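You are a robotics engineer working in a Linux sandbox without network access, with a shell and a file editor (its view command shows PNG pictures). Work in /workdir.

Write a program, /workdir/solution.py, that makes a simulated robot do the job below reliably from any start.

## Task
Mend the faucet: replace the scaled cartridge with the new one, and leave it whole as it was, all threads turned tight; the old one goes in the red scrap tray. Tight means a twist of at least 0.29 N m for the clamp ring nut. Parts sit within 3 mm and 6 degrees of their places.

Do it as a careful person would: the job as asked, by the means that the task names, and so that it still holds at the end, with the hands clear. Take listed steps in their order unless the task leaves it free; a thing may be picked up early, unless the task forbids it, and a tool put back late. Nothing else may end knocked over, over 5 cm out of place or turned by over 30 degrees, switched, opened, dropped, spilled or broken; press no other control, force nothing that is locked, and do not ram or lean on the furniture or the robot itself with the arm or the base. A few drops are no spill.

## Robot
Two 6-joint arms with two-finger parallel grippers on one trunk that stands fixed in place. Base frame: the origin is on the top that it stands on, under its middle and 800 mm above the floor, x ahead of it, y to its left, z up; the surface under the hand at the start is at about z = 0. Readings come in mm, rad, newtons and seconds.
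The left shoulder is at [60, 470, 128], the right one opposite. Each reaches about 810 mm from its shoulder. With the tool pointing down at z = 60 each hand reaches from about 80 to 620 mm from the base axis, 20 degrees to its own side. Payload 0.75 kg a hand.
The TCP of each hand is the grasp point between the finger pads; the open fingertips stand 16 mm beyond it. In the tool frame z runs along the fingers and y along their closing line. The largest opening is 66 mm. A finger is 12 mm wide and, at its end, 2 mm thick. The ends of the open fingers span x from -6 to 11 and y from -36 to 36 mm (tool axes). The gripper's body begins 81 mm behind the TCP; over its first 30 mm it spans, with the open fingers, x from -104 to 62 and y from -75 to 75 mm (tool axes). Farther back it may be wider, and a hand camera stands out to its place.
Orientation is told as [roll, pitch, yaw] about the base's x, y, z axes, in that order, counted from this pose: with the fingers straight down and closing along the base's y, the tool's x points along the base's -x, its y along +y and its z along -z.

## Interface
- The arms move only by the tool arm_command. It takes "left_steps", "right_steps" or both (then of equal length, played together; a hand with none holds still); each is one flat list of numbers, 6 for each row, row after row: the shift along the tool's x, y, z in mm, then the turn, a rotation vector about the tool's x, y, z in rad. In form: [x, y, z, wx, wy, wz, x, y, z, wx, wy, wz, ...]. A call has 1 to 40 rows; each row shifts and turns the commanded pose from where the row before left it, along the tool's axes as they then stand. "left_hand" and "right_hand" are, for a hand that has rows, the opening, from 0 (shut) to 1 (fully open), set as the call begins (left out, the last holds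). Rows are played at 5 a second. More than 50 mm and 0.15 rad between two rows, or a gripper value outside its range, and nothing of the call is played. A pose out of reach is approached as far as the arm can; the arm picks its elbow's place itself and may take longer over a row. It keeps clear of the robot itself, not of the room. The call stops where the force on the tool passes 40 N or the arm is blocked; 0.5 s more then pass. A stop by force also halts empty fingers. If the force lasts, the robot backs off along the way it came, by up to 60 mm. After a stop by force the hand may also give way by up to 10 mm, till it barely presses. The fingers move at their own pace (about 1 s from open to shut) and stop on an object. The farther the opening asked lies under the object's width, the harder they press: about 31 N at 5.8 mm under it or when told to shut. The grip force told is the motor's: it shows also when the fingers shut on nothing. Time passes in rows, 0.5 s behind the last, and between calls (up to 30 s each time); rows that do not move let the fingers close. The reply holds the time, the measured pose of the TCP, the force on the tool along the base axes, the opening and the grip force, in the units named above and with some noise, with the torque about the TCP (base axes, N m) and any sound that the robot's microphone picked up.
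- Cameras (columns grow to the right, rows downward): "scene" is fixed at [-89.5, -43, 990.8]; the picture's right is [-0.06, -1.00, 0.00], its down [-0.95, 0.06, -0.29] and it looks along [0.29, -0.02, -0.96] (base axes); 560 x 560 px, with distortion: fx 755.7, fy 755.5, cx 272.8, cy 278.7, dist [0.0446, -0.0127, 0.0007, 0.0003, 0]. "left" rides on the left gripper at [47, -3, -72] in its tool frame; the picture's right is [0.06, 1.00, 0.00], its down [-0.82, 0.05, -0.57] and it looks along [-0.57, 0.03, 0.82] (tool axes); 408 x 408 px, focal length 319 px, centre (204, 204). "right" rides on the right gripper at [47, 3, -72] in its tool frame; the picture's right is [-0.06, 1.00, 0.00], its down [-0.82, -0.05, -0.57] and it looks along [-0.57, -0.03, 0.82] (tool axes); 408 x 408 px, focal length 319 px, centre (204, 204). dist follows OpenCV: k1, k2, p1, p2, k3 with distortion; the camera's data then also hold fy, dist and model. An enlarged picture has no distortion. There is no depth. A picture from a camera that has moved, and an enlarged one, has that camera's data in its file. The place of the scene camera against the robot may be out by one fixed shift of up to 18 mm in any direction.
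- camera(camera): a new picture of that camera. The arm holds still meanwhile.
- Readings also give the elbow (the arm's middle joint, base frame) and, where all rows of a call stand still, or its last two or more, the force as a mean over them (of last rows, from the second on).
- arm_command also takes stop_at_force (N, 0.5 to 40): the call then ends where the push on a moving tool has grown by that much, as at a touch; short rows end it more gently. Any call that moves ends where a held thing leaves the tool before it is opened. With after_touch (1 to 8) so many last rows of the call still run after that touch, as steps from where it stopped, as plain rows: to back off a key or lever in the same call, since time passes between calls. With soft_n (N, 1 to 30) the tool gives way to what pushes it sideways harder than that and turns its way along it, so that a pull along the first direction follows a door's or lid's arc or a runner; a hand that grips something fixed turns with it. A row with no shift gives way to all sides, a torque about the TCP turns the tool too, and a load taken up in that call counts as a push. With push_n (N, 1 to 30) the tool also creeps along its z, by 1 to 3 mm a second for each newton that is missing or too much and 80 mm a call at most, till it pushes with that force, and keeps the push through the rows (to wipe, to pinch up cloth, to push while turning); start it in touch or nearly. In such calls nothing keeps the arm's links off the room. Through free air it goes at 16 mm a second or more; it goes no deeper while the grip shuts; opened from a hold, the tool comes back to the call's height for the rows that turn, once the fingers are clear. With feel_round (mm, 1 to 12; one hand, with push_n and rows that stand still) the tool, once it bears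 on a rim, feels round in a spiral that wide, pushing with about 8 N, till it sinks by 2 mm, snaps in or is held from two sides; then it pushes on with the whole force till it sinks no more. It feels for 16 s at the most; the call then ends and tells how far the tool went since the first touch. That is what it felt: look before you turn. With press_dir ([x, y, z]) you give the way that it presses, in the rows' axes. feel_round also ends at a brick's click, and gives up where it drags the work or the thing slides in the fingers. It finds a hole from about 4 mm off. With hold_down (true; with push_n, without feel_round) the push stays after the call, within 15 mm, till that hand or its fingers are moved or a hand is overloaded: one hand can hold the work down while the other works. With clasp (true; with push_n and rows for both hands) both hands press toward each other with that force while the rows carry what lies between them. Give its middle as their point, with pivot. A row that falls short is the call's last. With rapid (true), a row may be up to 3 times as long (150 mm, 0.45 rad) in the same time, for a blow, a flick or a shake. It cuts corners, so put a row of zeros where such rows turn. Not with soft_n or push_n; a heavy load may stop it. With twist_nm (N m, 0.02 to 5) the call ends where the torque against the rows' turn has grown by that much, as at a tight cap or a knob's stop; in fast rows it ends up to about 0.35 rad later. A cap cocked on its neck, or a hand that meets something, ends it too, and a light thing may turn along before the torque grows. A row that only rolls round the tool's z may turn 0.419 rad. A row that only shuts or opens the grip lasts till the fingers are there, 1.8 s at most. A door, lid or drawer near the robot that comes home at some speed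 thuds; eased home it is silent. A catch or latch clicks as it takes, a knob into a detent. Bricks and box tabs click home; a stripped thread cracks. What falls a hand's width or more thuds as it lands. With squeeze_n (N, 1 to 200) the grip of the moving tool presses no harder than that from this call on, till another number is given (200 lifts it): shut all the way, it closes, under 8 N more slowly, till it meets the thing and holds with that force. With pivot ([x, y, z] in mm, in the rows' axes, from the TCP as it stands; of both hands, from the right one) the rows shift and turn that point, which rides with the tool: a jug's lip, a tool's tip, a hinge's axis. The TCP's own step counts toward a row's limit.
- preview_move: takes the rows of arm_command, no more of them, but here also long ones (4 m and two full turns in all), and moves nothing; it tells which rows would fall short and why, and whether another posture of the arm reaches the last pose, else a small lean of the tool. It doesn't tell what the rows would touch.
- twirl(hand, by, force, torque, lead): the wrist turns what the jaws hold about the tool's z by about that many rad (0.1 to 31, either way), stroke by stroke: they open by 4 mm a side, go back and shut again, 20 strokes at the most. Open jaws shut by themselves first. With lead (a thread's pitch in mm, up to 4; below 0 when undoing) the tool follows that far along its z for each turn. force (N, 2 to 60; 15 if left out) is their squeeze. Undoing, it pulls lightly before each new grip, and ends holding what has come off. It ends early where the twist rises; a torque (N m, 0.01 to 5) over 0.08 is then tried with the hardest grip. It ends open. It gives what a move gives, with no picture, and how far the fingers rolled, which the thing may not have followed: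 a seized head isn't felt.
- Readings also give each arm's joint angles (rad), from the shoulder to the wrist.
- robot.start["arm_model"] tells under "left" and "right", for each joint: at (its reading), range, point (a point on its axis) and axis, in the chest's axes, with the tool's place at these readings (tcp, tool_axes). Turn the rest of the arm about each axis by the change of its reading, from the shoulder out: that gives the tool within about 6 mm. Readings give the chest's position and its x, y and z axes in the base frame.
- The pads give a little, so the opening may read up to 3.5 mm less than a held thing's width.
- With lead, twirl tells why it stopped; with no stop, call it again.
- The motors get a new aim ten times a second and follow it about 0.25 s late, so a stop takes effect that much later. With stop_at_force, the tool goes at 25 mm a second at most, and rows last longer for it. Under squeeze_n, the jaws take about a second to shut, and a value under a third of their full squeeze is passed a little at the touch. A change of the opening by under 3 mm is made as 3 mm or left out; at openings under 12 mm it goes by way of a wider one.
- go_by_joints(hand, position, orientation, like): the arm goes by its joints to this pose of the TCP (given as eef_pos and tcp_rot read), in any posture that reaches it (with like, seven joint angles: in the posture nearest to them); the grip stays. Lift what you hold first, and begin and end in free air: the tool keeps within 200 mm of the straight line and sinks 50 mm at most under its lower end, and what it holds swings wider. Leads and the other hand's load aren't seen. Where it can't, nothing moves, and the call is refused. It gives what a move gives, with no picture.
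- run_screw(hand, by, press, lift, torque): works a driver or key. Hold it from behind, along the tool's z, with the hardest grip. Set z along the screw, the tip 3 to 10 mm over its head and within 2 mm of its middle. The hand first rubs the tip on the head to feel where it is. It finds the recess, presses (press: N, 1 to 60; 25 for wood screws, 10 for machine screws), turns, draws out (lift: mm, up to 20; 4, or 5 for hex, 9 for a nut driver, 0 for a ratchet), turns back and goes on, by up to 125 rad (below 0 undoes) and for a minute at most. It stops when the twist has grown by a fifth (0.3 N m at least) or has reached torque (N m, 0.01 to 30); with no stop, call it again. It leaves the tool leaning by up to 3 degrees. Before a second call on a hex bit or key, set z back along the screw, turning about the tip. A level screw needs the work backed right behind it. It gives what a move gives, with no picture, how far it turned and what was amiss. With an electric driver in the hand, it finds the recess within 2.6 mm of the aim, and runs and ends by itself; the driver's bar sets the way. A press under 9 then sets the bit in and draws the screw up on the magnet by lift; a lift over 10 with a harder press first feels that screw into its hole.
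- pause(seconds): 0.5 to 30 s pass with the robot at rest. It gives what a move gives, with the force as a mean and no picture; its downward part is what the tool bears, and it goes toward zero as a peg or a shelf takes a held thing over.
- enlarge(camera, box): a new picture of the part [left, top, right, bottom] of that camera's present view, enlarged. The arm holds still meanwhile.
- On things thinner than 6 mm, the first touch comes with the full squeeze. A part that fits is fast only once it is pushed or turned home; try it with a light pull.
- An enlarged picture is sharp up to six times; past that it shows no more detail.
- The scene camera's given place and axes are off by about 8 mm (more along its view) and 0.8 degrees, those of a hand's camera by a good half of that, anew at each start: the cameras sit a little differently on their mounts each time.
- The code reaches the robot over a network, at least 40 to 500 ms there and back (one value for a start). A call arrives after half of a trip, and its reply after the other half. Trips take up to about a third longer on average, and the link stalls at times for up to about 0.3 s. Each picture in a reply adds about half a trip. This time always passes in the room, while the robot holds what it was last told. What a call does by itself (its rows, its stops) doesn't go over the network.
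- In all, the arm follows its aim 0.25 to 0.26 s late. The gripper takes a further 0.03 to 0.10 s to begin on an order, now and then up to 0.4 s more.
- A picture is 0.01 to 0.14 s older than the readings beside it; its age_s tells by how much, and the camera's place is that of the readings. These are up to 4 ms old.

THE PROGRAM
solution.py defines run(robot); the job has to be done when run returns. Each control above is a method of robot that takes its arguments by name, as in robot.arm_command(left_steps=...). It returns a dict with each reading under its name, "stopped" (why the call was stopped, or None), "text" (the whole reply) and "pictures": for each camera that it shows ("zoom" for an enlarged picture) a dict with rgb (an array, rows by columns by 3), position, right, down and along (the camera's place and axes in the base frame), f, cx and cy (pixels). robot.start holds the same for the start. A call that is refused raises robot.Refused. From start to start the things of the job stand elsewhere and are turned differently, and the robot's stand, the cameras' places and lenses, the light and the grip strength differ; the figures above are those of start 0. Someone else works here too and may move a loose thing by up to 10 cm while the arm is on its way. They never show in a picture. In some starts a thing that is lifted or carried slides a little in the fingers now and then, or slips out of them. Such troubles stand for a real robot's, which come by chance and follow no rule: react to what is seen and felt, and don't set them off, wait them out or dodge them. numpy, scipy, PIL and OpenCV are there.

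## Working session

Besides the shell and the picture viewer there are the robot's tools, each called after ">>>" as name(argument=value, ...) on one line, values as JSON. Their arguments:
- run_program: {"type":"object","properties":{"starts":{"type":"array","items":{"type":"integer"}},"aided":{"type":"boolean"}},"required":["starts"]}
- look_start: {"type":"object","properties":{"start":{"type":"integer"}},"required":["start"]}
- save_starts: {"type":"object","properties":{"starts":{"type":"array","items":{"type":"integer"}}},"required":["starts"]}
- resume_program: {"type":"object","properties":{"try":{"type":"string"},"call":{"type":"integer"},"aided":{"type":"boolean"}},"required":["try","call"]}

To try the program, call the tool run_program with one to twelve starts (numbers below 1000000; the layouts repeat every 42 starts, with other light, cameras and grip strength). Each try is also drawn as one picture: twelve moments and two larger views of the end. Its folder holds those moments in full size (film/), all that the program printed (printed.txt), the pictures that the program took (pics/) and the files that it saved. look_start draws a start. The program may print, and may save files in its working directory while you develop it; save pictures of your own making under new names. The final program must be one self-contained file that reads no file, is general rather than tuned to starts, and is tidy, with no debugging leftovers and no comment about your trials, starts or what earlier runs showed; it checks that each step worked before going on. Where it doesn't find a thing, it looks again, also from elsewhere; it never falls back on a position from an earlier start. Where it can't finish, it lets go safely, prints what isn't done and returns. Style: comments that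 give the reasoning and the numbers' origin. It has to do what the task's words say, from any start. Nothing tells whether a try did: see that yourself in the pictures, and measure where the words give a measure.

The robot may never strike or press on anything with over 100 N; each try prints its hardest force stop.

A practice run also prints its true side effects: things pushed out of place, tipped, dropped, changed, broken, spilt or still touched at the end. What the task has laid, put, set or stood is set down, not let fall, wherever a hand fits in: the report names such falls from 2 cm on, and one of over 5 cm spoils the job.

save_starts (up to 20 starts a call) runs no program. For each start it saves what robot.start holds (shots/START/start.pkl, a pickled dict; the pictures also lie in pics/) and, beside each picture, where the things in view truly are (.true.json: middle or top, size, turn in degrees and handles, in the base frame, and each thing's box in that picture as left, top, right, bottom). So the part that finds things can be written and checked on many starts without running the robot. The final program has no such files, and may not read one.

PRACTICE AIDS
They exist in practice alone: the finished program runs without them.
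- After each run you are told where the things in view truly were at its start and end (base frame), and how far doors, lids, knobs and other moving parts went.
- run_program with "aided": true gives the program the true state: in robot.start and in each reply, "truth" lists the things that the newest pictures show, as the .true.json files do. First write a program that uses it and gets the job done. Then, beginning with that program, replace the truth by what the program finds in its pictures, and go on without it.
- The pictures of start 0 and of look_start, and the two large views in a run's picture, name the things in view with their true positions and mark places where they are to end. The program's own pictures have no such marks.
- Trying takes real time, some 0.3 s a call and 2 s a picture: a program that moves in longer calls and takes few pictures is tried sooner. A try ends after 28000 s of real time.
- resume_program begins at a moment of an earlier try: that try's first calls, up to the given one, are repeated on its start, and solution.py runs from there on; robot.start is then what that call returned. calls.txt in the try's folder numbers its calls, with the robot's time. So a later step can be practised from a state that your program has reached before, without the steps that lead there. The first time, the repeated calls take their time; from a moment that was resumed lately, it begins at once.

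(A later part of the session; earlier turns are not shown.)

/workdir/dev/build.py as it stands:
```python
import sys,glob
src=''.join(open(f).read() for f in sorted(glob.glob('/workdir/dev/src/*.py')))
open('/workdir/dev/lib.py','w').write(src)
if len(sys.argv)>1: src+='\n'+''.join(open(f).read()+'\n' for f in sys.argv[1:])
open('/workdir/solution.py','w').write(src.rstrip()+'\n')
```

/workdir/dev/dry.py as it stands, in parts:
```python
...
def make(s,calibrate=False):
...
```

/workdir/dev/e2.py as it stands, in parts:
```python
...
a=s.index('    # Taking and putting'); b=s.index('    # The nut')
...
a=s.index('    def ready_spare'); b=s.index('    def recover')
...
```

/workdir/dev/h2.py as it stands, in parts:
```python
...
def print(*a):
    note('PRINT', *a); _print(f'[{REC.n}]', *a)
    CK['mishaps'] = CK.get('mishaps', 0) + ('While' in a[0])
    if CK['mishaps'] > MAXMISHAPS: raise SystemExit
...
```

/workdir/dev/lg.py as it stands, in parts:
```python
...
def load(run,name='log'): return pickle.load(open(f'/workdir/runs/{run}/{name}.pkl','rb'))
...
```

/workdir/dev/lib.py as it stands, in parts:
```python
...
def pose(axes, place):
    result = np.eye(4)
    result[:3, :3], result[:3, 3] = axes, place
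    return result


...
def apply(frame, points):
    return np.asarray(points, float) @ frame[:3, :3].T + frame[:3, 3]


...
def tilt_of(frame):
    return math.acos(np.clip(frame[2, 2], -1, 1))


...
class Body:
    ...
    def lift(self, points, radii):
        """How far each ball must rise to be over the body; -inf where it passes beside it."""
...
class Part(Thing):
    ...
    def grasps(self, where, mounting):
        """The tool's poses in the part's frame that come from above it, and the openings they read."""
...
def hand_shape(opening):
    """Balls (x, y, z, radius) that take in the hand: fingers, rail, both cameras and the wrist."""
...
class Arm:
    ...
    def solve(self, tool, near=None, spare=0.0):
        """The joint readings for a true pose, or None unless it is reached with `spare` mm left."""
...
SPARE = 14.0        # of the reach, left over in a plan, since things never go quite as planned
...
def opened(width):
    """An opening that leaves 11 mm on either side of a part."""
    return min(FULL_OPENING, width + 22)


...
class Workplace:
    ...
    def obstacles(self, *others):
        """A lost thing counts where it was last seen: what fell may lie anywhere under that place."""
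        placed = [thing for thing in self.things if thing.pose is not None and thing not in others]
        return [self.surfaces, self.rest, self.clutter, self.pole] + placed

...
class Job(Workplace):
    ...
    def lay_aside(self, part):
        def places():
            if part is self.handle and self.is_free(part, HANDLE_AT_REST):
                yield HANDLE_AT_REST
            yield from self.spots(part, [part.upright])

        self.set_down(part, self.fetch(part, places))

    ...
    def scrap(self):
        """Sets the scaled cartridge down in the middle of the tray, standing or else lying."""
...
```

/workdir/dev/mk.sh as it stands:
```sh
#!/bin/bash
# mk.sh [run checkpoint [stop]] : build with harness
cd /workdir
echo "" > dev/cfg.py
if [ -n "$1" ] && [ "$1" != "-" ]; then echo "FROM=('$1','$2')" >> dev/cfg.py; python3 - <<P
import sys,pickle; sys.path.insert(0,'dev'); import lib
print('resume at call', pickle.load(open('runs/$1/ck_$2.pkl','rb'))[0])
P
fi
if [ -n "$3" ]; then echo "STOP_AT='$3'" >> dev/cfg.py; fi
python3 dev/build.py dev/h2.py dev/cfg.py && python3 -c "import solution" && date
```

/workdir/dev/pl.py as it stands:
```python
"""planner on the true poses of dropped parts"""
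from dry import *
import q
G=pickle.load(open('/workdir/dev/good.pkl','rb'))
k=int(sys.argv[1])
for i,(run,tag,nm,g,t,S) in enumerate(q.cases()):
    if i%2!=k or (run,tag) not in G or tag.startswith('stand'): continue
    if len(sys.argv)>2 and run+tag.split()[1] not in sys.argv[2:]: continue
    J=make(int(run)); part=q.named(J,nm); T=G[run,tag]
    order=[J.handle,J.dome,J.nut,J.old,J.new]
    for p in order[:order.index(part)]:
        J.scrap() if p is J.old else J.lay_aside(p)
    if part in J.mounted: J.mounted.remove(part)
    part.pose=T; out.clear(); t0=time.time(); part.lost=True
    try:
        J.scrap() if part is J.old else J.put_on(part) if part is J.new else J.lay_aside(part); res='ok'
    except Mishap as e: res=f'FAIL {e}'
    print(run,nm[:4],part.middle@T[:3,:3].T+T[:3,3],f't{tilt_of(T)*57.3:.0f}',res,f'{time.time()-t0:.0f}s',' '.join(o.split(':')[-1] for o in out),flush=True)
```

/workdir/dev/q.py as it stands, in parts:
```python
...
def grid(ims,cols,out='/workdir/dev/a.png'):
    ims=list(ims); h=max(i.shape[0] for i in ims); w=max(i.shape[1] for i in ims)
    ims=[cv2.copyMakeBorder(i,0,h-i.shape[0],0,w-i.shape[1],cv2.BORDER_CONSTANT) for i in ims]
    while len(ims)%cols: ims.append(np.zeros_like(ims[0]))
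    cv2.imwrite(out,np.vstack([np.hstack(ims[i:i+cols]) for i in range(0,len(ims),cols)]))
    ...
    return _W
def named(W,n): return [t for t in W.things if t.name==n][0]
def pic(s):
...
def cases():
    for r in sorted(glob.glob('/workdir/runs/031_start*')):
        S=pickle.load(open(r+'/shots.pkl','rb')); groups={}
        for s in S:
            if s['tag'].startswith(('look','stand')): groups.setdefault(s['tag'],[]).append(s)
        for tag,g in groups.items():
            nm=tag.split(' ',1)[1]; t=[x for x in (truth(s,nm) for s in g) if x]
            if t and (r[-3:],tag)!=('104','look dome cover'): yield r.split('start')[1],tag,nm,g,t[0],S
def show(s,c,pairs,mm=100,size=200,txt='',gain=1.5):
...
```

```bash
cd /workdir/dev; sed -i "s/if t.name==n\]/if getattr(t,'name','')==n]/" q.py; export OMP_NUM_THREADS=1; (timeout 560 python3 pl.py 0 > pl0.txt 2>&1 &  timeout 560 python3 pl.py 1 > pl1.txt 2>&1; wait); cat pl0.txt pl1.txt | sed 's/\. */ /g; s/-0/0/g' | cut -c1-200
```

```text
104 clam [0 9 98 6 21 ] t0 ok 1s <4> l0/0w48[124 9  59 9]t0
104 new  [68 4 61 28 1] t90 ok 3s <4> l49/45w8[118 9 156 1]t0 <3> l0/0w8[0 0 ]t0
114 hand [ 98 1 -64 22 9] t1 ok 1s <4> r1/0w35[110 -30 ]t0
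114 clam [-184 4   18 25 6] t89 FAIL no arm can take the clamp ring nut where it should go 2s <3>
114 new  [ 8 2 51 3 60 1] t0 ok 1s <4> r0/0w8[0 0 ]t0
118 hand [116 7 -86 3  26 1] t122 ok 6s <3> r33/11w20[ -61 7 -183 4]t90 <4> r56/44w20[ -32 3 -191 8]t60 <4> r16/0w35[110 -30 ]t0
118 clam [-38 5 -77 50 7] t125 ok 8s <4> r10/51w48[  -1 9 -251 9]t90 <3> r11/50w48[   4 4 -252 4]t34 <3> r0/0w48[   4 9 -260 1]t0
118 new  [ -6 9 100 3  25 9] t90 ok 3s <4> l33/56w34[101 35 4]t0 <3> r0/0w8[0 0 ]t0
120 hand [122 9 -72 4  33 ] t91 ok 3s <3> r34/52w20[-29 5 131 9]t60 <4> l5/11w35[110 -30 ]t0
120 clam [ 11 3 118 2  21 3] t0 ok 1s <4> l0/0w48[-35 1 139 9]t0
120 new  [ -1 9   1 106 9] t3 ok 1s <4> l3/0w8[0 0 ]t0
85 hand [ 186 3 -137 6   18 3] t65 FAIL no arm can take the handle where it should go 1s <3>
Traceback (most recent call last):
  File "/workdir/dev/pl py", line 16, in <module>
    J scrap() if part is J old else J put_on(part) if part is J new else J lay_aside(part); res='ok'
    ~~~~~~~^^
  File "/workdir/dev/lib py", line 1936, in scrap
    self search(self old)
    ~~~~~~~~~~~^^^^^^^^^^
  File "/workdir/dev/dry py", line 47, in search
    n=len(J look_around(np minimum(p centre(),[999,999,50]))); out append(f'<{n}>'); p lost=False
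                                   ~~~~~~~~^^
  File "/workdir/dev/lib py", line 492, in centre
    return apply(self pose, self middle)
  File "/workdir/dev/lib py", line 63, in apply
    return np asarray(points, float) @ frame[:3, :3] T + frame[:3, 3]
                                       ~~~~~^^^^^^^^
TypeError: 'NoneType' object is not subscriptable
104 hand [ 97 2 -69 3  23 7] t2 ok 1s <3> l2/0w35[110 -30 ]t0
104 scal [ 31 7 -75 9  60 2] t0 ok 3s <4> r0/0w8[ 100 -228 4]t0
114 dome [-12 7 -71 5  86 5] t9 ok 1s <4> r9/0w54[ -32 -197 ]t0
114 scal [  6 9 -15 131 1] t0 ok 5s <4> r0/0w34[ 100 1 -228 4]t0
118 dome [-75 3 -95 1  32 3] t161 ok 7s <4> r38/63w54[ -63 3 -198 6]t90 <4> r34/56w54[ -32 -197 ]t0
118 scal [0 2 -1 9 98 2] t0 ok 3s <4> r0/0w8[ 100 -228 4]t0
120 dome [-31 60 6  38 ] t23 ok 1s <4> l23/0w54[128 63 ]t0
120 scal [103 6 -64 6  39 3] t71 ok 2s <3> r34/11w8[ 104 2 -193 5]t90 <3>
85 dome [85 3 41 8 27 5] t0 ok 1s <4> l0/0w54[128 63 ]t0
85 new  [ -2 3  13 130 9] t0 ok 1s <4> l0/0w8[0 0 ]t0
86 hand [ 80 4 -64 5  17 5] t16 ok 1s <3> r16/0w35[110 -30 ]t0
86 clam [75 2 36 7 20 7] t0 ok 1s <4> l0/0w48[  4 9 139 9]t0
86 new  [12 6 93 8 46 6] t0 ok 1s <4> l0/0w8[0 0 ]t0
88 hand [ 94 9 -58 6  19 4] t175 ok 12s <4> l5/3w35[ 31 7 191 5]t177 <4> r59/64w15[ -3 8 190 6]t60 <4> l9/11w35[110 -30 ]t0
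88 clam [ 4 4 88 21 3] t179 ok 5s <4> l34/61w48[-62 4 207 3]t90 <4> l45/45w48[124 9  79 9]t0
88 new  [  0 1  0 1 106 8] t3 ok 1s <4> r3/0w8[0 0 ]t0
89 hand [ 66 3 -48 8  21 6] t33 ok 1s <4> r33/0w35[110 -30 ]t0
89 clam [-18 123 36 1] t115 ok 4s <4> l31/47w48[ -3 6 100 4]t90 <4> l45/45w48[-55 1 119 9]t0
89 new  [-40 3  99 8  26 2] t89 ok 8s <4> l1/14w34[ 15 9 182 7]t90 <4> l22/67w34[ -1 4 213 3]t0 <4> l0/0w8[0 0 ]t0
92 hand [ 75 7 -58 7  20 6] t174 ok 10s <3> l16/9w35[ 85 8 218 3]t177 <3> r59/64w15[ 91 6 192 3]t60 <3> l9/11w35[110 -30 ]t0
92 clam [58 9  8 2 30 8] t151 ok 14s <4> l20/20w48[ 92 5 162 1]t151 <3> l39/25w48[ 79 2 154 7]t90 <3> l44/48w48[ 83 2 163 4]t23 <3> l0/0w48[ 84 9 159 9]t0
92 new  [-14 7  92 8  45 6] t0 ok 1s <4> l0/0w8[0 0 ]t0
93 hand [ 76 8 -73 6  17 2] t16 ok 1s <3> l5/11w35[110 -30 ]t0
93 clam [ -8 9 130 6  21 3] t179 FAIL no arm can take the clamp ring nut where it should go 3s <4>
93 new  [ 10 7 121 4  46 4] t0 ok 1s <4> l0/0w8[0 0 ]t0
95 hand [100 2 -62 8  24 6] t1 ok 1s <3> l1/0w35[110 -30 ]t0
95 clam [ 1 3 97 21 2] t0 ok 1s <4> l0/0w48[104 9 159 9]t0
95 new  [74 9 58 6 47 4] t1 ok 1s <3> l1/0w8[0 0 ]t0
96 hand [ 96 5 -62 8  22 5] t1 ok 1s <3> l1/0w35[110 -30 ]t0
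```

```bash
cd /workdir/dev; sed -i 's/(run,tag) not in G or/G.get((run,tag)) is None or/' pl.py; cat > pl2.py <<'EOF'
from dry import *
import q
G=pickle.load(open('/workdir/dev/good.pkl','rb')); ims=[]
for run,tag,nm,g,t,S in q.cases():
    if run+tag.split()[1] not in sys.argv[1:] or tag.startswith('stand'): continue
    J=make(int(run)); part=q.named(J,nm); T=G[run,tag]
    order=[J.handle,J.dome,J.nut,J.old,J.new]
    for p in order[:order.index(part)]: J.scrap() if p is J.old else J.lay_aside(p)
    if part in J.mounted: J.mounted.remove(part)
    part.pose=T; print(run,tag,J.f,[(th.name,th.pose[:3,3]) for th in J.things[1:]])
    names=['surf','rest','clutter','pole']+[getattr(b,'name','faucet') for b in J.obstacles(part)[4:]]
    R=[]
    for grasp,w in part.grasps(T,False):
        balls=hand_shape(opened(w)); tool=T@grasp
        l=[b.lift(apply(tool,balls[:,:3]),balls[:,3]+4).max() for b in J.obstacles(part)]
        R.append((max(l),names[int(np.argmax(l))],w,round(180-tilt_of(tool)*57.3),[a.solve(tool,None,SPARE) is not None for a in J.arms]))
    print(len(R),[(round(r[0]) if np.isfinite(r[0]) else r[0],*r[1:]) for r in sorted(R)[:8]])
    ims+=[q.show(s,apply(T,part.middle),[(part,T)],200,260) for s in g[:3]]
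q.grid(ims,3)
EOF
python3 pl2.py 114clamp 85handle 93clamp | cut -c1-420
```

```text
114 look clamp ring nut [250. -50.] [('scrap tray', array([ 100., -230.,    9.])), ('handle', array([110., -30.,   9.])), ('dome cover', array([ -32., -197.,    9.])), ('clamp ring nut', array([-187.5,    7.5,   25.4])), ('scaled cartridge', array([ 0.,  0., 61.])), ('new cartridge', array([13., 95.,  9.]))]
74 [(62, 'pole', 48.2, 70, [False, False]), (63, 'pole', 48.2, 62, [False, False]), (63, 'pole', 48.2, 61, [False, False]), (63, 'pole', 48.2, 70, [False, False]), (63, 'pole', 48.2, 53, [False, False]), (63, 'pole', 48.2, 62, [False, False]), (63, 'pole', 48.2, 52, [True, False]), (63, 'pole', 48.2, 61, [False, False])]
85 look handle [200.  50.] [('scrap tray', array([ 100., -230.,    9.])), ('handle', array([ 192.1, -103.1,   20.9])), ('dome cover', array([ 0.,  0., 84.])), ('clamp ring nut', array([ 0.,  0., 87.])), ('scaled cartridge', array([ 0.,  0., 61.])), ('new cartridge', array([-46., 237.,   9.]))]
78 [(4, 'surf', 35, 38, [True, True]), (4, 'surf', 35, 32, [True, False]), (4, 'surf', 35, 31, [True, True]), (4, 'surf', 35, 38, [True, True]), (4, 'surf', 35, 28, [True, False]), (4, 'surf', 35, 27, [True, True]), (4, 'surf', 35, 31, [True, True]), (4, 'surf', 35, 27, [True, True])]
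93 look clamp ring nut [250.  50.] [('scrap tray', array([ 100., -230.,    9.])), ('handle', array([110., -30.,   9.])), ('dome cover', array([  8., 143.,   9.])), ('clamp ring nut', array([ -9.2, 130.5,  32.2])), ('scaled cartridge', array([ 0.,  0., 61.])), ('new cartridge', array([-91., 161.,   9.]))]
156 [(16, 'dome cover', 48.2, 1, [True, False]), (16, 'dome cover', 48.2, 10, [True, False]), (17, 'dome cover', 48.2, 10, [True, False]), (17, 'dome cover', 48.2, 21, [True, False]), (17, 'dome cover', 48.2, 21, [True, False]), (18, 'dome cover', 48.2, 32, [True, False]), (18, 'dome cover', 48.2, 32, [True, False]), (19, 'dome cover', 48.2, 44, [True, False])]
```

View /workdir/dev/a.png

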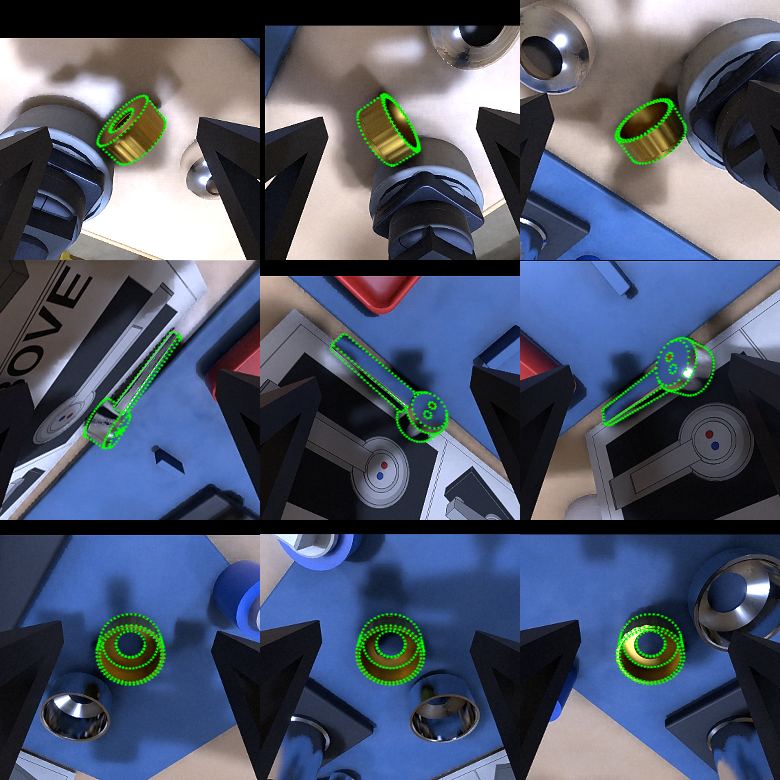

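```bash
cd /workdir; for r in runs/030_*; do echo -n "$(basename $r): "; grep -h "While" $r/printed.txt | cut -c1-110 | head -2 | tr '\n' '|'; echo; done; dev/mk.sh
```

```text
030_start119: [388] While trying to put on the dome cover: the dome cover sticks 18 mm over its seat.|
030_start42: [293] While trying to put in the new cartridge: the new cartridge slipped out of the fingers.|[301] While trying to put in the new cartridge: no arm can take the new cartridge where it should go.|
030_start52: 
030_start53: [213] While trying to put in the new cartridge: the new cartridge could not be got hold of.|[259] While trying to put in the new cartridge: the new cartridge could not be got hold of.|
030_start57: [233] While trying to put in the new cartridge: the new cartridge sticks 8 mm over its seat.|[263] While trying to put in the new cartridge: the new cartridge sticks 11 mm over its seat.|
030_start68: 
030_start70: [259] While trying to put in the new cartridge: the new cartridge slipped out of the fingers.|[265] While trying to put in the new cartridge: no arm can take the new cartridge where it should go.|
030_start71: [82] While trying to find the new cartridge and the tray: the new cartridge could not be got hold of.|[129] While trying to find the new cartridge and the tray: the new cartridge could not be got hold of.|
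030_start75: 
030_start76: [409] While trying to put on the handle: the handle slipped out of the fingers.|[431] While trying to put on the handle: the handle slipped out of the fingers.|
030_start80: 
030_start82: [154] While trying to take off the clamp ring nut: the clamp ring nut slipped out of the fingers.|
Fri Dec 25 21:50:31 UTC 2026
```

>>> run_program(starts=[42,53,57,70,71,76,82,119], aided=true)

```text
start 42: the program ran to its end; ended at 1068 s after 496 calls; force stops 0; side effects: none; picture: runs/033_start42/film.png
truly, at the start (base frame, mm): new cartridge middle [44.0, 85.0, 17.0], turned 93.0 degrees; dome cover middle [200.0, 0.0, 102.0], turned -90.0 degrees; faucet handle middle [200.0, -34.0, 136.0], turned -90.0 degrees; scrap top [300.0, -230.0, 13.0], turned -90.0 degrees; red scrap tray middle [300.0, -230.0, 23.0], turned -90.0 degrees; faucet body middle [200.0, -28.0, 52.0], turned -90.0 degrees; blue work board middle [240.0, -10.0, 13.0], turned -90.0 degrees; faucet leaflet middle [483.0, -10.0, 133.0], turned -90.0 degrees; new toilet roll middle [510.0, -320.0, 57.0], turned 0.0 degrees; check stamp middle [400.0, -410.0, 35.0], turned -90.0 degrees; measuring jug middle [470.0, 320.0, 73.0], turned 140.0 degrees; cleaning check card middle [230.0, -490.0, 0.0], turned -88.0 degrees
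truly, at the end (base frame, mm): clamp ring nut middle [200.0, 1.0, 98.0], turned -63.0 degrees; dome cover middle [200.0, 1.0, 102.0], turned -92.0 degrees; faucet handle middle [199.0, -33.0, 136.0], turned -91.0 degrees; scaled cartridge middle [303.0, -230.0, 50.0], turned -90.0 degrees; scrap top [300.0, -229.0, 13.0], turned -90.0 degrees; glass cleaner spray trigger middle [463.0, 465.0, 225.0], turned to -0.0 degrees (shut 0.0, open 20.0); bathroom cleaner spray trigger middle [423.0, 585.0, 225.0], turned to -0.0 degrees (shut 0.0, open 20.0); mug middle [300.0, 520.0, 48.0], turned 0.0 degrees; cleaning check card middle [230.0, -490.0, 0.0], turned -88.0 degrees; check stamp middle [400.0, -410.0, 35.0], turned -90.0 degrees; glass cleaner spray middle [500.0, 465.0, 135.0], turned 0.0 degrees; bathroom cleaner spray middle [460.0, 585.0, 135.0], turned 0.0 degrees; measuring jug middle [470.0, 320.0, 73.0], turned 140.0 degrees; red scrap tray middle [300.0, -229.0, 23.0], turned -90.0 degrees; ink pad middle [414.0, -575.0, 7.0], turned 0.0 degrees; wall soap dispenser push pad middle [506.0, 690.0, 262.0], slid to -0.0 (shut 0.0, open 12.0)
truly, parts that move: bathroom cleaner spray trigger turns from 0 (shut) to 20 (open) degrees: -0 at the start, -0 to -0 on the way, -0 at the end; wall soap dispenser push pad slides from 0 (shut) to 12 (open) mm: -0 at the start, -0 to -0 on the way, -0 at the end; glass cleaner spray trigger turns from 0 (shut) to 20 (open) degrees: -0 at the start, -0 to -0 on the way, -0 at the end; ink pad lid turns from 0 (shut) to 180 (open) degrees: 180 at the start, 180 to 180 on the way, 180 at the end
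[422] The nut is tight: 0.39 N m after 3.0 turns.
[496] The faucet is mended.

start 53: the program ran to its end; ended at 838 s after 440 calls; force stops 0; side effects: none; picture: runs/033_start53/film.png
truly, at the start (base frame, mm): new cartridge middle [340.0, 166.0, 46.0], turned 139.0 degrees; dome cover middle [250.0, 100.0, 102.0], turned -90.0 degrees; faucet handle middle [250.0, 66.0, 136.0], turned -90.0 degrees; scrap top [350.0, -130.0, 13.0], turned -90.0 degrees; faucet body middle [250.0, 72.0, 52.0], turned -90.0 degrees; red scrap tray middle [350.0, -130.0, 23.0], turned -90.0 degrees; blue work board middle [290.0, 90.0, 13.0], turned -90.0 degrees; faucet leaflet middle [533.0, 90.0, 133.0], turned -90.0 degrees; measuring jug middle [520.0, 420.0, 73.0], turned 140.0 degrees; new toilet roll middle [560.0, -220.0, 57.0], turned 0.0 degrees; check stamp middle [450.0, -310.0, 35.0], turned -90.0 degrees; glass cleaner spray middle [550.0, 565.0, 135.0], turned 0.0 degrees; cleaning check card middle [280.0, -390.0, 0.0], turned -88.0 degrees
truly, at the end (base frame, mm): new cartridge middle [250.0, 98.0, 98.0], turned -91.0 degrees; dome cover middle [250.0, 100.0, 102.0], turned -90.0 degrees; faucet handle middle [250.0, 66.0, 136.0], turned -90.0 degrees; scaled cartridge middle [355.0, -130.0, 50.0], turned -91.0 degrees; scrap top [350.0, -130.0, 13.0], turned -90.0 degrees; cleaning check card middle [280.0, -390.0, 0.0], turned -88.0 degrees; check stamp middle [450.0, -310.0, 35.0], turned -90.0 degrees; ink pad middle [464.0, -475.0, 7.0], turned 0.0 degrees; night light middle [625.0, -410.0, 163.0], turned -90.0 degrees; ink pad lid middle [535.0, -475.0, 2.0], turned to 180.0 degrees (shut 0.0, open 180.0); red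 scrap tray middle [350.0, -130.0, 23.0], turned -90.0 degrees; faucet body middle [250.0, 71.0, 52.0], turned -90.0 degrees; new toilet roll middle [560.0, -220.0, 57.0], turned 0.0 degrees; blue work board middle [290.0, 90.0, 13.0], turned -90.0 degrees
truly, parts that move: ink pad lid turns from 0 (shut) to 180 (open) degrees: 180 at the start, 180 to 180 on the way, 180 at the end; bathroom cleaner spray trigger turns from 0 (shut) to 20 (open) degrees: -0 at the start, -0 to -0 on the way, -0 at the end
[375] The nut is tight: 0.48 N m after 3.1 turns.
[440] The faucet is mended.

start 57: the program ran to its end; ended at 837 s after 415 calls; force stops 0; side effects: none; picture: runs/033_start57/film.png
truly, at the start (base frame, mm): new cartridge middle [164.0, 332.0, 46.0], turned -38.0 degrees; dome cover middle [250.0, 100.0, 102.0], turned -90.0 degrees; faucet handle middle [250.0, 66.0, 136.0], turned -90.0 degrees; scrap top [350.0, -130.0, 13.0], turned -90.0 degrees; faucet body middle [250.0, 72.0, 52.0], turned -90.0 degrees; measuring jug middle [520.0, 420.0, 73.0], turned 140.0 degrees; blue work board middle [290.0, 90.0, 13.0], turned -90.0 degrees; cleaning check card middle [280.0, -390.0, 0.0], turned -88.0 degrees; faucet leaflet middle [533.0, 90.0, 133.0], turned -90.0 degrees; ink pad middle [464.0, -475.0, 7.0], turned 0.0 degrees; check stamp middle [450.0, -310.0, 35.0], turned -90.0 degrees; night light middle [625.0, -410.0, 163.0], turned -90.0 degrees; ink pad lid middle [535.0, -475.0, 2.0], turned to 180.0 degrees (shut 0.0, open 180.0); glass cleaner spray middle [550.0, 565.0, 135.0], turned 0.0 degrees; mug middle [350.0, 620.0, 48.0], turned 0.0 degrees; new toilet roll middle [560.0, -220.0, 57.0], turned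 0.0 degrees
truly, at the end (base frame, mm): new cartridge middle [250.0, 99.0, 98.0], turned -90.0 degrees; clamp ring nut middle [250.0, 100.0, 98.0], turned -75.0 degrees; dome cover middle [250.0, 100.0, 102.0], turned -94.0 degrees; faucet handle middle [250.0, 67.0, 136.0], turned -90.0 degrees; scaled cartridge middle [352.0, -126.0, 50.0], turned -89.0 degrees; scrap top [350.0, -130.0, 13.0], turned -90.0 degrees; cleaning check card middle [280.0, -390.0, 0.0], turned -88.0 degrees; mug middle [350.0, 620.0, 48.0], turned 0.0 degrees; check stamp middle [450.0, -310.0, 35.0], turned -90.0 degrees; ink pad middle [464.0, -475.0, 7.0], turned 0.0 degrees; measuring jug middle [520.0, 420.0, 73.0], turned 140.0 degrees; glass cleaner spray middle [550.0, 565.0, 135.0], turned 0.0 degrees; night light middle [625.0, -410.0, 163.0], turned -90.0 degrees; ink pad lid middle [535.0, -475.0, 2.0], turned to 180.0 degrees (shut 0.0, open 180.0); red scrap tray middle [350.0, -130.0, 23.0], turned -90.0 degrees; new toilet roll middle [560.0, -220.0, 57.0], turned 0.0 degrees
truly, parts that move: ink pad lid turns from 0 (shut) to 180 (open) degrees: 180 at the start, 180 to 180 on the way, 180 at the end; glass cleaner spray trigger turns from 0 (shut) to 20 (open) degrees: -0 at the start, -0 to -0 on the way, -0 at the end; bathroom cleaner spray trigger turns from 0 (shut) to 20 (open) degrees: -0 at the start, -0 to -0 on the way, -0 at the end
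[348] The nut is tight: 0.41 N m after 3.1 turns.
[415] The faucet is mended.

start 70: the program ran to its end; ended at 1747 s after 695 calls; force stops 0; side effects: none; picture: runs/033_start70/film.png
truly, at the start (base frame, mm): new cartridge middle [60.0, 51.0, 18.0], turned 71.0 degrees; dome cover middle [200.0, 0.0, 102.0], turned -90.0 degrees; faucet handle middle [200.0, -34.0, 136.0], turned -90.0 degrees; scrap top [300.0, -230.0, 13.0], turned -90.0 degrees; faucet leaflet middle [483.0, -10.0, 133.0], turned -90.0 degrees; red scrap tray middle [300.0, -230.0, 23.0], turned -90.0 degrees; new toilet roll middle [510.0, -320.0, 57.0], turned 0.0 degrees; check stamp middle [400.0, -410.0, 35.0], turned -90.0 degrees; faucet body middle [200.0, -28.0, 52.0], turned -90.0 degrees; blue work board middle [240.0, -10.0, 13.0], turned -90.0 degrees; measuring jug middle [470.0, 320.0, 73.0], turned 140.0 degrees; cleaning check card middle [230.0, -490.0, 0.0], turned -88.0 degrees; ink pad middle [414.0, -575.0, 7.0], turned 0.0 degrees; ink pad lid middle [485.0, -575.0, 2.0], turned to 180.0 degrees (shut 0.0, open 180.0)
truly, at the end (base frame, mm): new cartridge middle [200.0, -1.0, 98.0], turned -90.0 degrees; dome cover middle [200.0, 0.0, 102.0], turned -89.0 degrees; faucet handle middle [202.0, -34.0, 136.0], turned -87.0 degrees; scaled cartridge middle [301.0, -230.0, 50.0], turned -90.0 degrees; scrap top [301.0, -230.0, 13.0], turned -90.0 degrees; cleaning check card middle [230.0, -490.0, 0.0], turned -88.0 degrees; check stamp middle [400.0, -410.0, 35.0], turned -90.0 degrees; measuring jug middle [470.0, 320.0, 73.0], turned 140.0 degrees; red scrap tray middle [301.0, -230.0, 23.0], turned -90.0 degrees; ink pad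 middle [414.0, -575.0, 7.0], turned 0.0 degrees; new toilet roll middle [510.0, -320.0, 57.0], turned 0.0 degrees; ink pad lid middle [485.0, -575.0, 2.0], turned to 180.0 degrees (shut 0.0, open 180.0)
truly, parts that move: ink pad lid turns from 0 (shut) to 180 (open) degrees: 180 at the start, 180 to 180 on the way, 180 at the end
[252] While trying to put in the new cartridge: the new cartridge slipped out of the fingers.
[485] The nut is tight: 0.43 N m after 3.1 turns.
[695] The faucet is mended.

start 71: the program ran to its end; ended at 2602 s after 775 calls; force stops 0; side effects: none; picture: runs/033_start71/film.png
truly, at the start (base frame, mm): new cartridge middle [94.0, 78.0, 17.0], turned -90.0 degrees; dome cover middle [250.0, 50.0, 102.0], turned -90.0 degrees; faucet handle middle [250.0, 16.0, 136.0], turned -90.0 degrees; scrap top [350.0, -180.0, 13.0], turned -90.0 degrees; red scrap tray middle [350.0, -180.0, 23.0], turned -90.0 degrees; faucet body middle [250.0, 22.0, 52.0], turned -90.0 degrees; blue work board middle [290.0, 40.0, 13.0], turned -90.0 degrees; faucet leaflet middle [533.0, 40.0, 133.0], turned -90.0 degrees; new toilet roll middle [560.0, -270.0, 57.0], turned 0.0 degrees; check stamp middle [450.0, -360.0, 35.0], turned -90.0 degrees; measuring jug middle [520.0, 370.0, 73.0], turned 140.0 degrees; cleaning check card middle [280.0, -440.0, 0.0], turned -88.0 degrees
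truly, at the end (base frame, mm): new cartridge middle [372.0, 206.0, 46.0], turned 89.0 degrees; clamp ring nut middle [375.0, 109.0, 20.0], turned -128.0 degrees; dome cover middle [260.0, 195.0, 27.0], turned -90.0 degrees; faucet handle middle [362.0, -11.0, 22.0], turned -90.0 degrees; scaled cartridge middle [354.0, -175.0, 50.0], turned -90.0 degrees; scrap top [350.0, -179.0, 13.0], turned -90.0 degrees; mug middle [350.0, 570.0, 48.0], turned 0.0 degrees; glass cleaner spray middle [550.0, 515.0, 135.0], turned 0.0 degrees; measuring jug middle [520.0, 370.0, 73.0], turned 140.0 degrees; bathroom cleaner spray middle [510.0, 635.0, 135.0], turned 0.0 degrees; cleaning check card middle [280.0, -440.0, 0.0], turned -88.0 degrees; check stamp middle [450.0, -360.0, 35.0], turned -90.0 degrees; sponge middle [320.0, 770.0, 16.0]; ink pad middle [464.0, -525.0, 7.0], turned 0.0 degrees; red scrap tray middle [350.0, -179.0, 23.0], turned -90.0 degrees; new toilet roll middle [560.0, -270.0, 57.0], turned 0.0 degrees
truly, parts that move: ink pad lid turns from 0 (shut) to 180 (open) degrees: 180 at the start, 180 to 180 on the way, 180 at the end
[381] While trying to put in the new cartridge: the new cartridge is nowhere to be seen.
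[540] While trying to put in the new cartridge: the new cartridge is nowhere to be seen.
[749] While trying to put in the new cartridge: the new cartridge is nowhere to be seen.

start 76: the program ran to its end; ended at 1795 s after 502 calls; force stops 0; side effects: none; picture: runs/033_start76/film.png
truly, at the start (base frame, mm): new cartridge middle [253.0, 144.0, 46.0], turned -159.0 degrees; dome cover middle [250.0, -50.0, 102.0], turned -90.0 degrees; faucet handle middle [250.0, -84.0, 136.0], turned -90.0 degrees; scrap top [350.0, -280.0, 13.0], turned -90.0 degrees; faucet body middle [250.0, -78.0, 52.0], turned -90.0 degrees; red scrap tray middle [350.0, -280.0, 23.0], turned -90.0 degrees; blue work board middle [290.0, -60.0, 13.0], turned -90.0 degrees; faucet leaflet middle [533.0, -60.0, 133.0], turned -90.0 degrees; new toilet roll middle [560.0, -370.0, 57.0], turned 0.0 degrees; measuring jug middle [520.0, 270.0, 73.0], turned 140.0 degrees; cleaning check card middle [280.0, -540.0, 0.0], turned -88.0 degrees
truly, at the end (base frame, mm): new cartridge middle [253.0, 144.0, 46.0], turned -159.0 degrees; dome cover middle [250.0, -50.0, 102.0], turned -90.0 degrees; faucet handle middle [250.0, -84.0, 136.0], turned -90.0 degrees; scrap top [350.0, -280.0, 13.0], turned -90.0 degrees; cleaning check card middle [280.0, -540.0, 0.0], turned -88.0 degrees; red scrap tray middle [350.0, -280.0, 23.0], turned -90.0 degrees; check stamp middle [450.0, -460.0, 35.0], turned -90.0 degrees; faucet body middle [250.0, -78.0, 52.0], turned -90.0 degrees; measuring jug middle [520.0, 270.0, 73.0], turned 140.0 degrees; blue work board middle [290.0, -60.0, 13.0], turned -90.0 degrees; ink pad middle [464.0, -625.0, 7.0], turned 0.0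 degrees; new toilet roll middle [560.0, -370.0, 57.0], turned 0.0 degrees
truly, parts that move: ink pad lid turns from 0 (shut) to 180 (open) degrees: 180 at the start, 180 to 180 on the way, 180 at the end
[187] While trying to find the tray and the new cartridge: the new cartridge is nowhere to be seen.
[349] While trying to find the tray and the new cartridge: the new cartridge is nowhere to be seen.
[352] While trying to find the tray and the new cartridge: it found no way there; nothing moved.
[355] While trying to find the tray and the new cartridge: it found no way there; nothing moved.
[499] While trying to find the tray and the new cartridge: the new cartridge is nowhere to be seen.
[502] While trying to find the tray and the new cartridge: it found no way there; nothing moved.

start 82: the program ran to its end; ended at 808 s after 422 calls; force stops 0; side effects: none; picture: runs/033_start82/film.png
truly, at the start (base frame, mm): new cartridge middle [257.0, 72.0, 46.0], turned 24.0 degrees; dome cover middle [250.0, -50.0, 102.0], turned -90.0 degrees; faucet handle middle [250.0, -84.0, 136.0], turned -90.0 degrees; scrap top [350.0, -280.0, 13.0], turned -90.0 degrees; bathroom cleaner spray trigger middle [473.0, 535.0, 225.0], turned to -0.0 degrees (shut 0.0, open 20.0); glass cleaner spray trigger middle [513.0, 415.0, 225.0], turned to -0.0 degrees (shut 0.0, open 20.0); bathroom cleaner spray middle [510.0, 535.0, 135.0], turned 0.0 degrees; mug middle [350.0, 470.0, 48.0], turned 0.0 degrees; glass cleaner spray middle [550.0, 415.0, 135.0], turned 0.0 degrees; red scrap tray middle [350.0, -280.0, 23.0], turned -90.0 degrees; new toilet roll middle [560.0, -370.0, 57.0], turned 0.0 degrees; measuring jug middle [520.0, 270.0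, 73.0], turned 140.0 degrees; check stamp middle [450.0, -460.0, 35.0], turned -90.0 degrees; sponge middle [320.0, 670.0, 16.0]; call reset key middle [618.0, 440.0, 512.0], slid to -0.0 (shut 0.0, open 3.0); faucet body middle [250.0, -78.0, 52.0], turned -90.0 degrees
truly, at the end (base frame, mm): new cartridge middle [250.0, -51.0, 98.0], turned -91.0 degrees; clamp ring nut middle [250.0, -50.0, 98.0], turned -73.0 degrees; dome cover middle [250.0, -50.0, 102.0], turned -89.0 degrees; faucet handle middle [250.0, -83.0, 136.0], turned -91.0 degrees; scaled cartridge middle [352.0, -278.0, 50.0], turned -90.0 degrees; scrap top [351.0, -280.0, 13.0], turned -90.0 degrees; bathroom cleaner spray trigger middle [473.0, 535.0, 225.0], turned to -0.0 degrees (shut 0.0, open 20.0); mug middle [350.0, 470.0, 48.0], turned 0.0 degrees; glass cleaner spray trigger middle [513.0, 415.0, 225.0], turned to -0.0 degrees (shut 0.0, open 20.0); cleaning check card middle [280.0, -540.0, 0.0], turned -88.0 degrees; check stamp middle [450.0, -460.0, 35.0], turned -90.0 degrees; red scrap tray middle [351.0, -280.0, 23.0], turned -90.0 degrees; bathroom cleaner spray middle [510.0, 535.0, 135.0], turned 0.0 degrees; glass cleaner spray middle [550.0, 415.0, 135.0], turned 0.0 degrees; sponge middle [320.0, 670.0, 16.0]; measuring jug middle [520.0, 270.0, 73.0], turned 140.0 degrees
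truly, parts that move: bathroom cleaner spray trigger turns from 0 (shut) to 20 (open) degrees: -0 at the start, -0 to -0 on the way, -0 at the end; glass cleaner spray trigger turns from 0 (shut) to 20 (open) degrees: -0 at the start, -0 to -0 on the way, -0 at the end; call reset key slides from 0 (shut) to 3 (open) mm: -0 at the start, -0 to -0 on the way, -0 at the end; ink pad lid turns from 0 (shut) to 180 (open) degrees: 180 at the start, 180 to 180 on the way, 180 at the end
[358] The nut is tight: 0.47 N m after 3.1 turns.
[422] The faucet is mended.

start 119: the program ran to its end; ended at 924 s after 478 calls; force stops 0; side effects: none; picture: runs/033_start119/film.png
truly, at the start (base frame, mm): new cartridge middle [288.0, 38.0, 46.0], turned 113.0 degrees; dome cover middle [200.0, 0.0, 102.0], turned -90.0 degrees; faucet handle middle [200.0, -34.0, 136.0], turned -90.0 degrees; scrap top [300.0, -230.0, 13.0], turned -90.0 degrees; faucet leaflet middle [483.0, -10.0, 133.0], turned -90.0 degrees; red scrap tray middle [300.0, -230.0, 23.0], turned -90.0 degrees; faucet body middle [200.0, -28.0, 52.0], turned -90.0 degrees; blue work board middle [240.0, -10.0, 13.0], turned -90.0 degrees; measuring jug middle [470.0, 320.0, 73.0], turned 140.0 degrees; new toilet roll middle [510.0, -320.0, 57.0], turned 0.0 degrees; check stamp middle [400.0, -410.0, 35.0], turned -90.0 degrees; cleaning check card middle [230.0, -490.0, 0.0], turned -88.0 degrees
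truly, at the end (base frame, mm): clamp ring nut middle [200.0, 1.0, 98.0], turned -163.0 degrees; dome cover middle [200.0, 1.0, 102.0], turned -92.0 degrees; faucet handle middle [199.0, -33.0, 136.0], turned -91.0 degrees; scaled cartridge middle [300.0, -227.0, 50.0], turned -89.0 degrees; scrap top [300.0, -229.0, 13.0], turned -90.0 degrees; cleaning check card middle [230.0, -490.0, 0.0], turned -88.0 degrees; check stamp middle [400.0, -410.0, 35.0], turned -90.0 degrees; measuring jug middle [470.0, 320.0, 73.0], turned 140.0 degrees; red scrap tray middle [300.0, -229.0, 23.0], turned -90.0 degrees; ink pad middle [414.0, -575.0, 7.0], turned 0.0 degrees; new toilet roll middle [510.0, -320.0, 57.0], turned 0.0 degrees
truly, parts that move: ink pad lid turns from 0 (shut) to 180 (open) degrees: 180 at the start, 180 to 180 on the way, 180 at the end
[405] The nut is tight: 0.54 N m after 3.1 turns.
[478] The faucet is mended.
```

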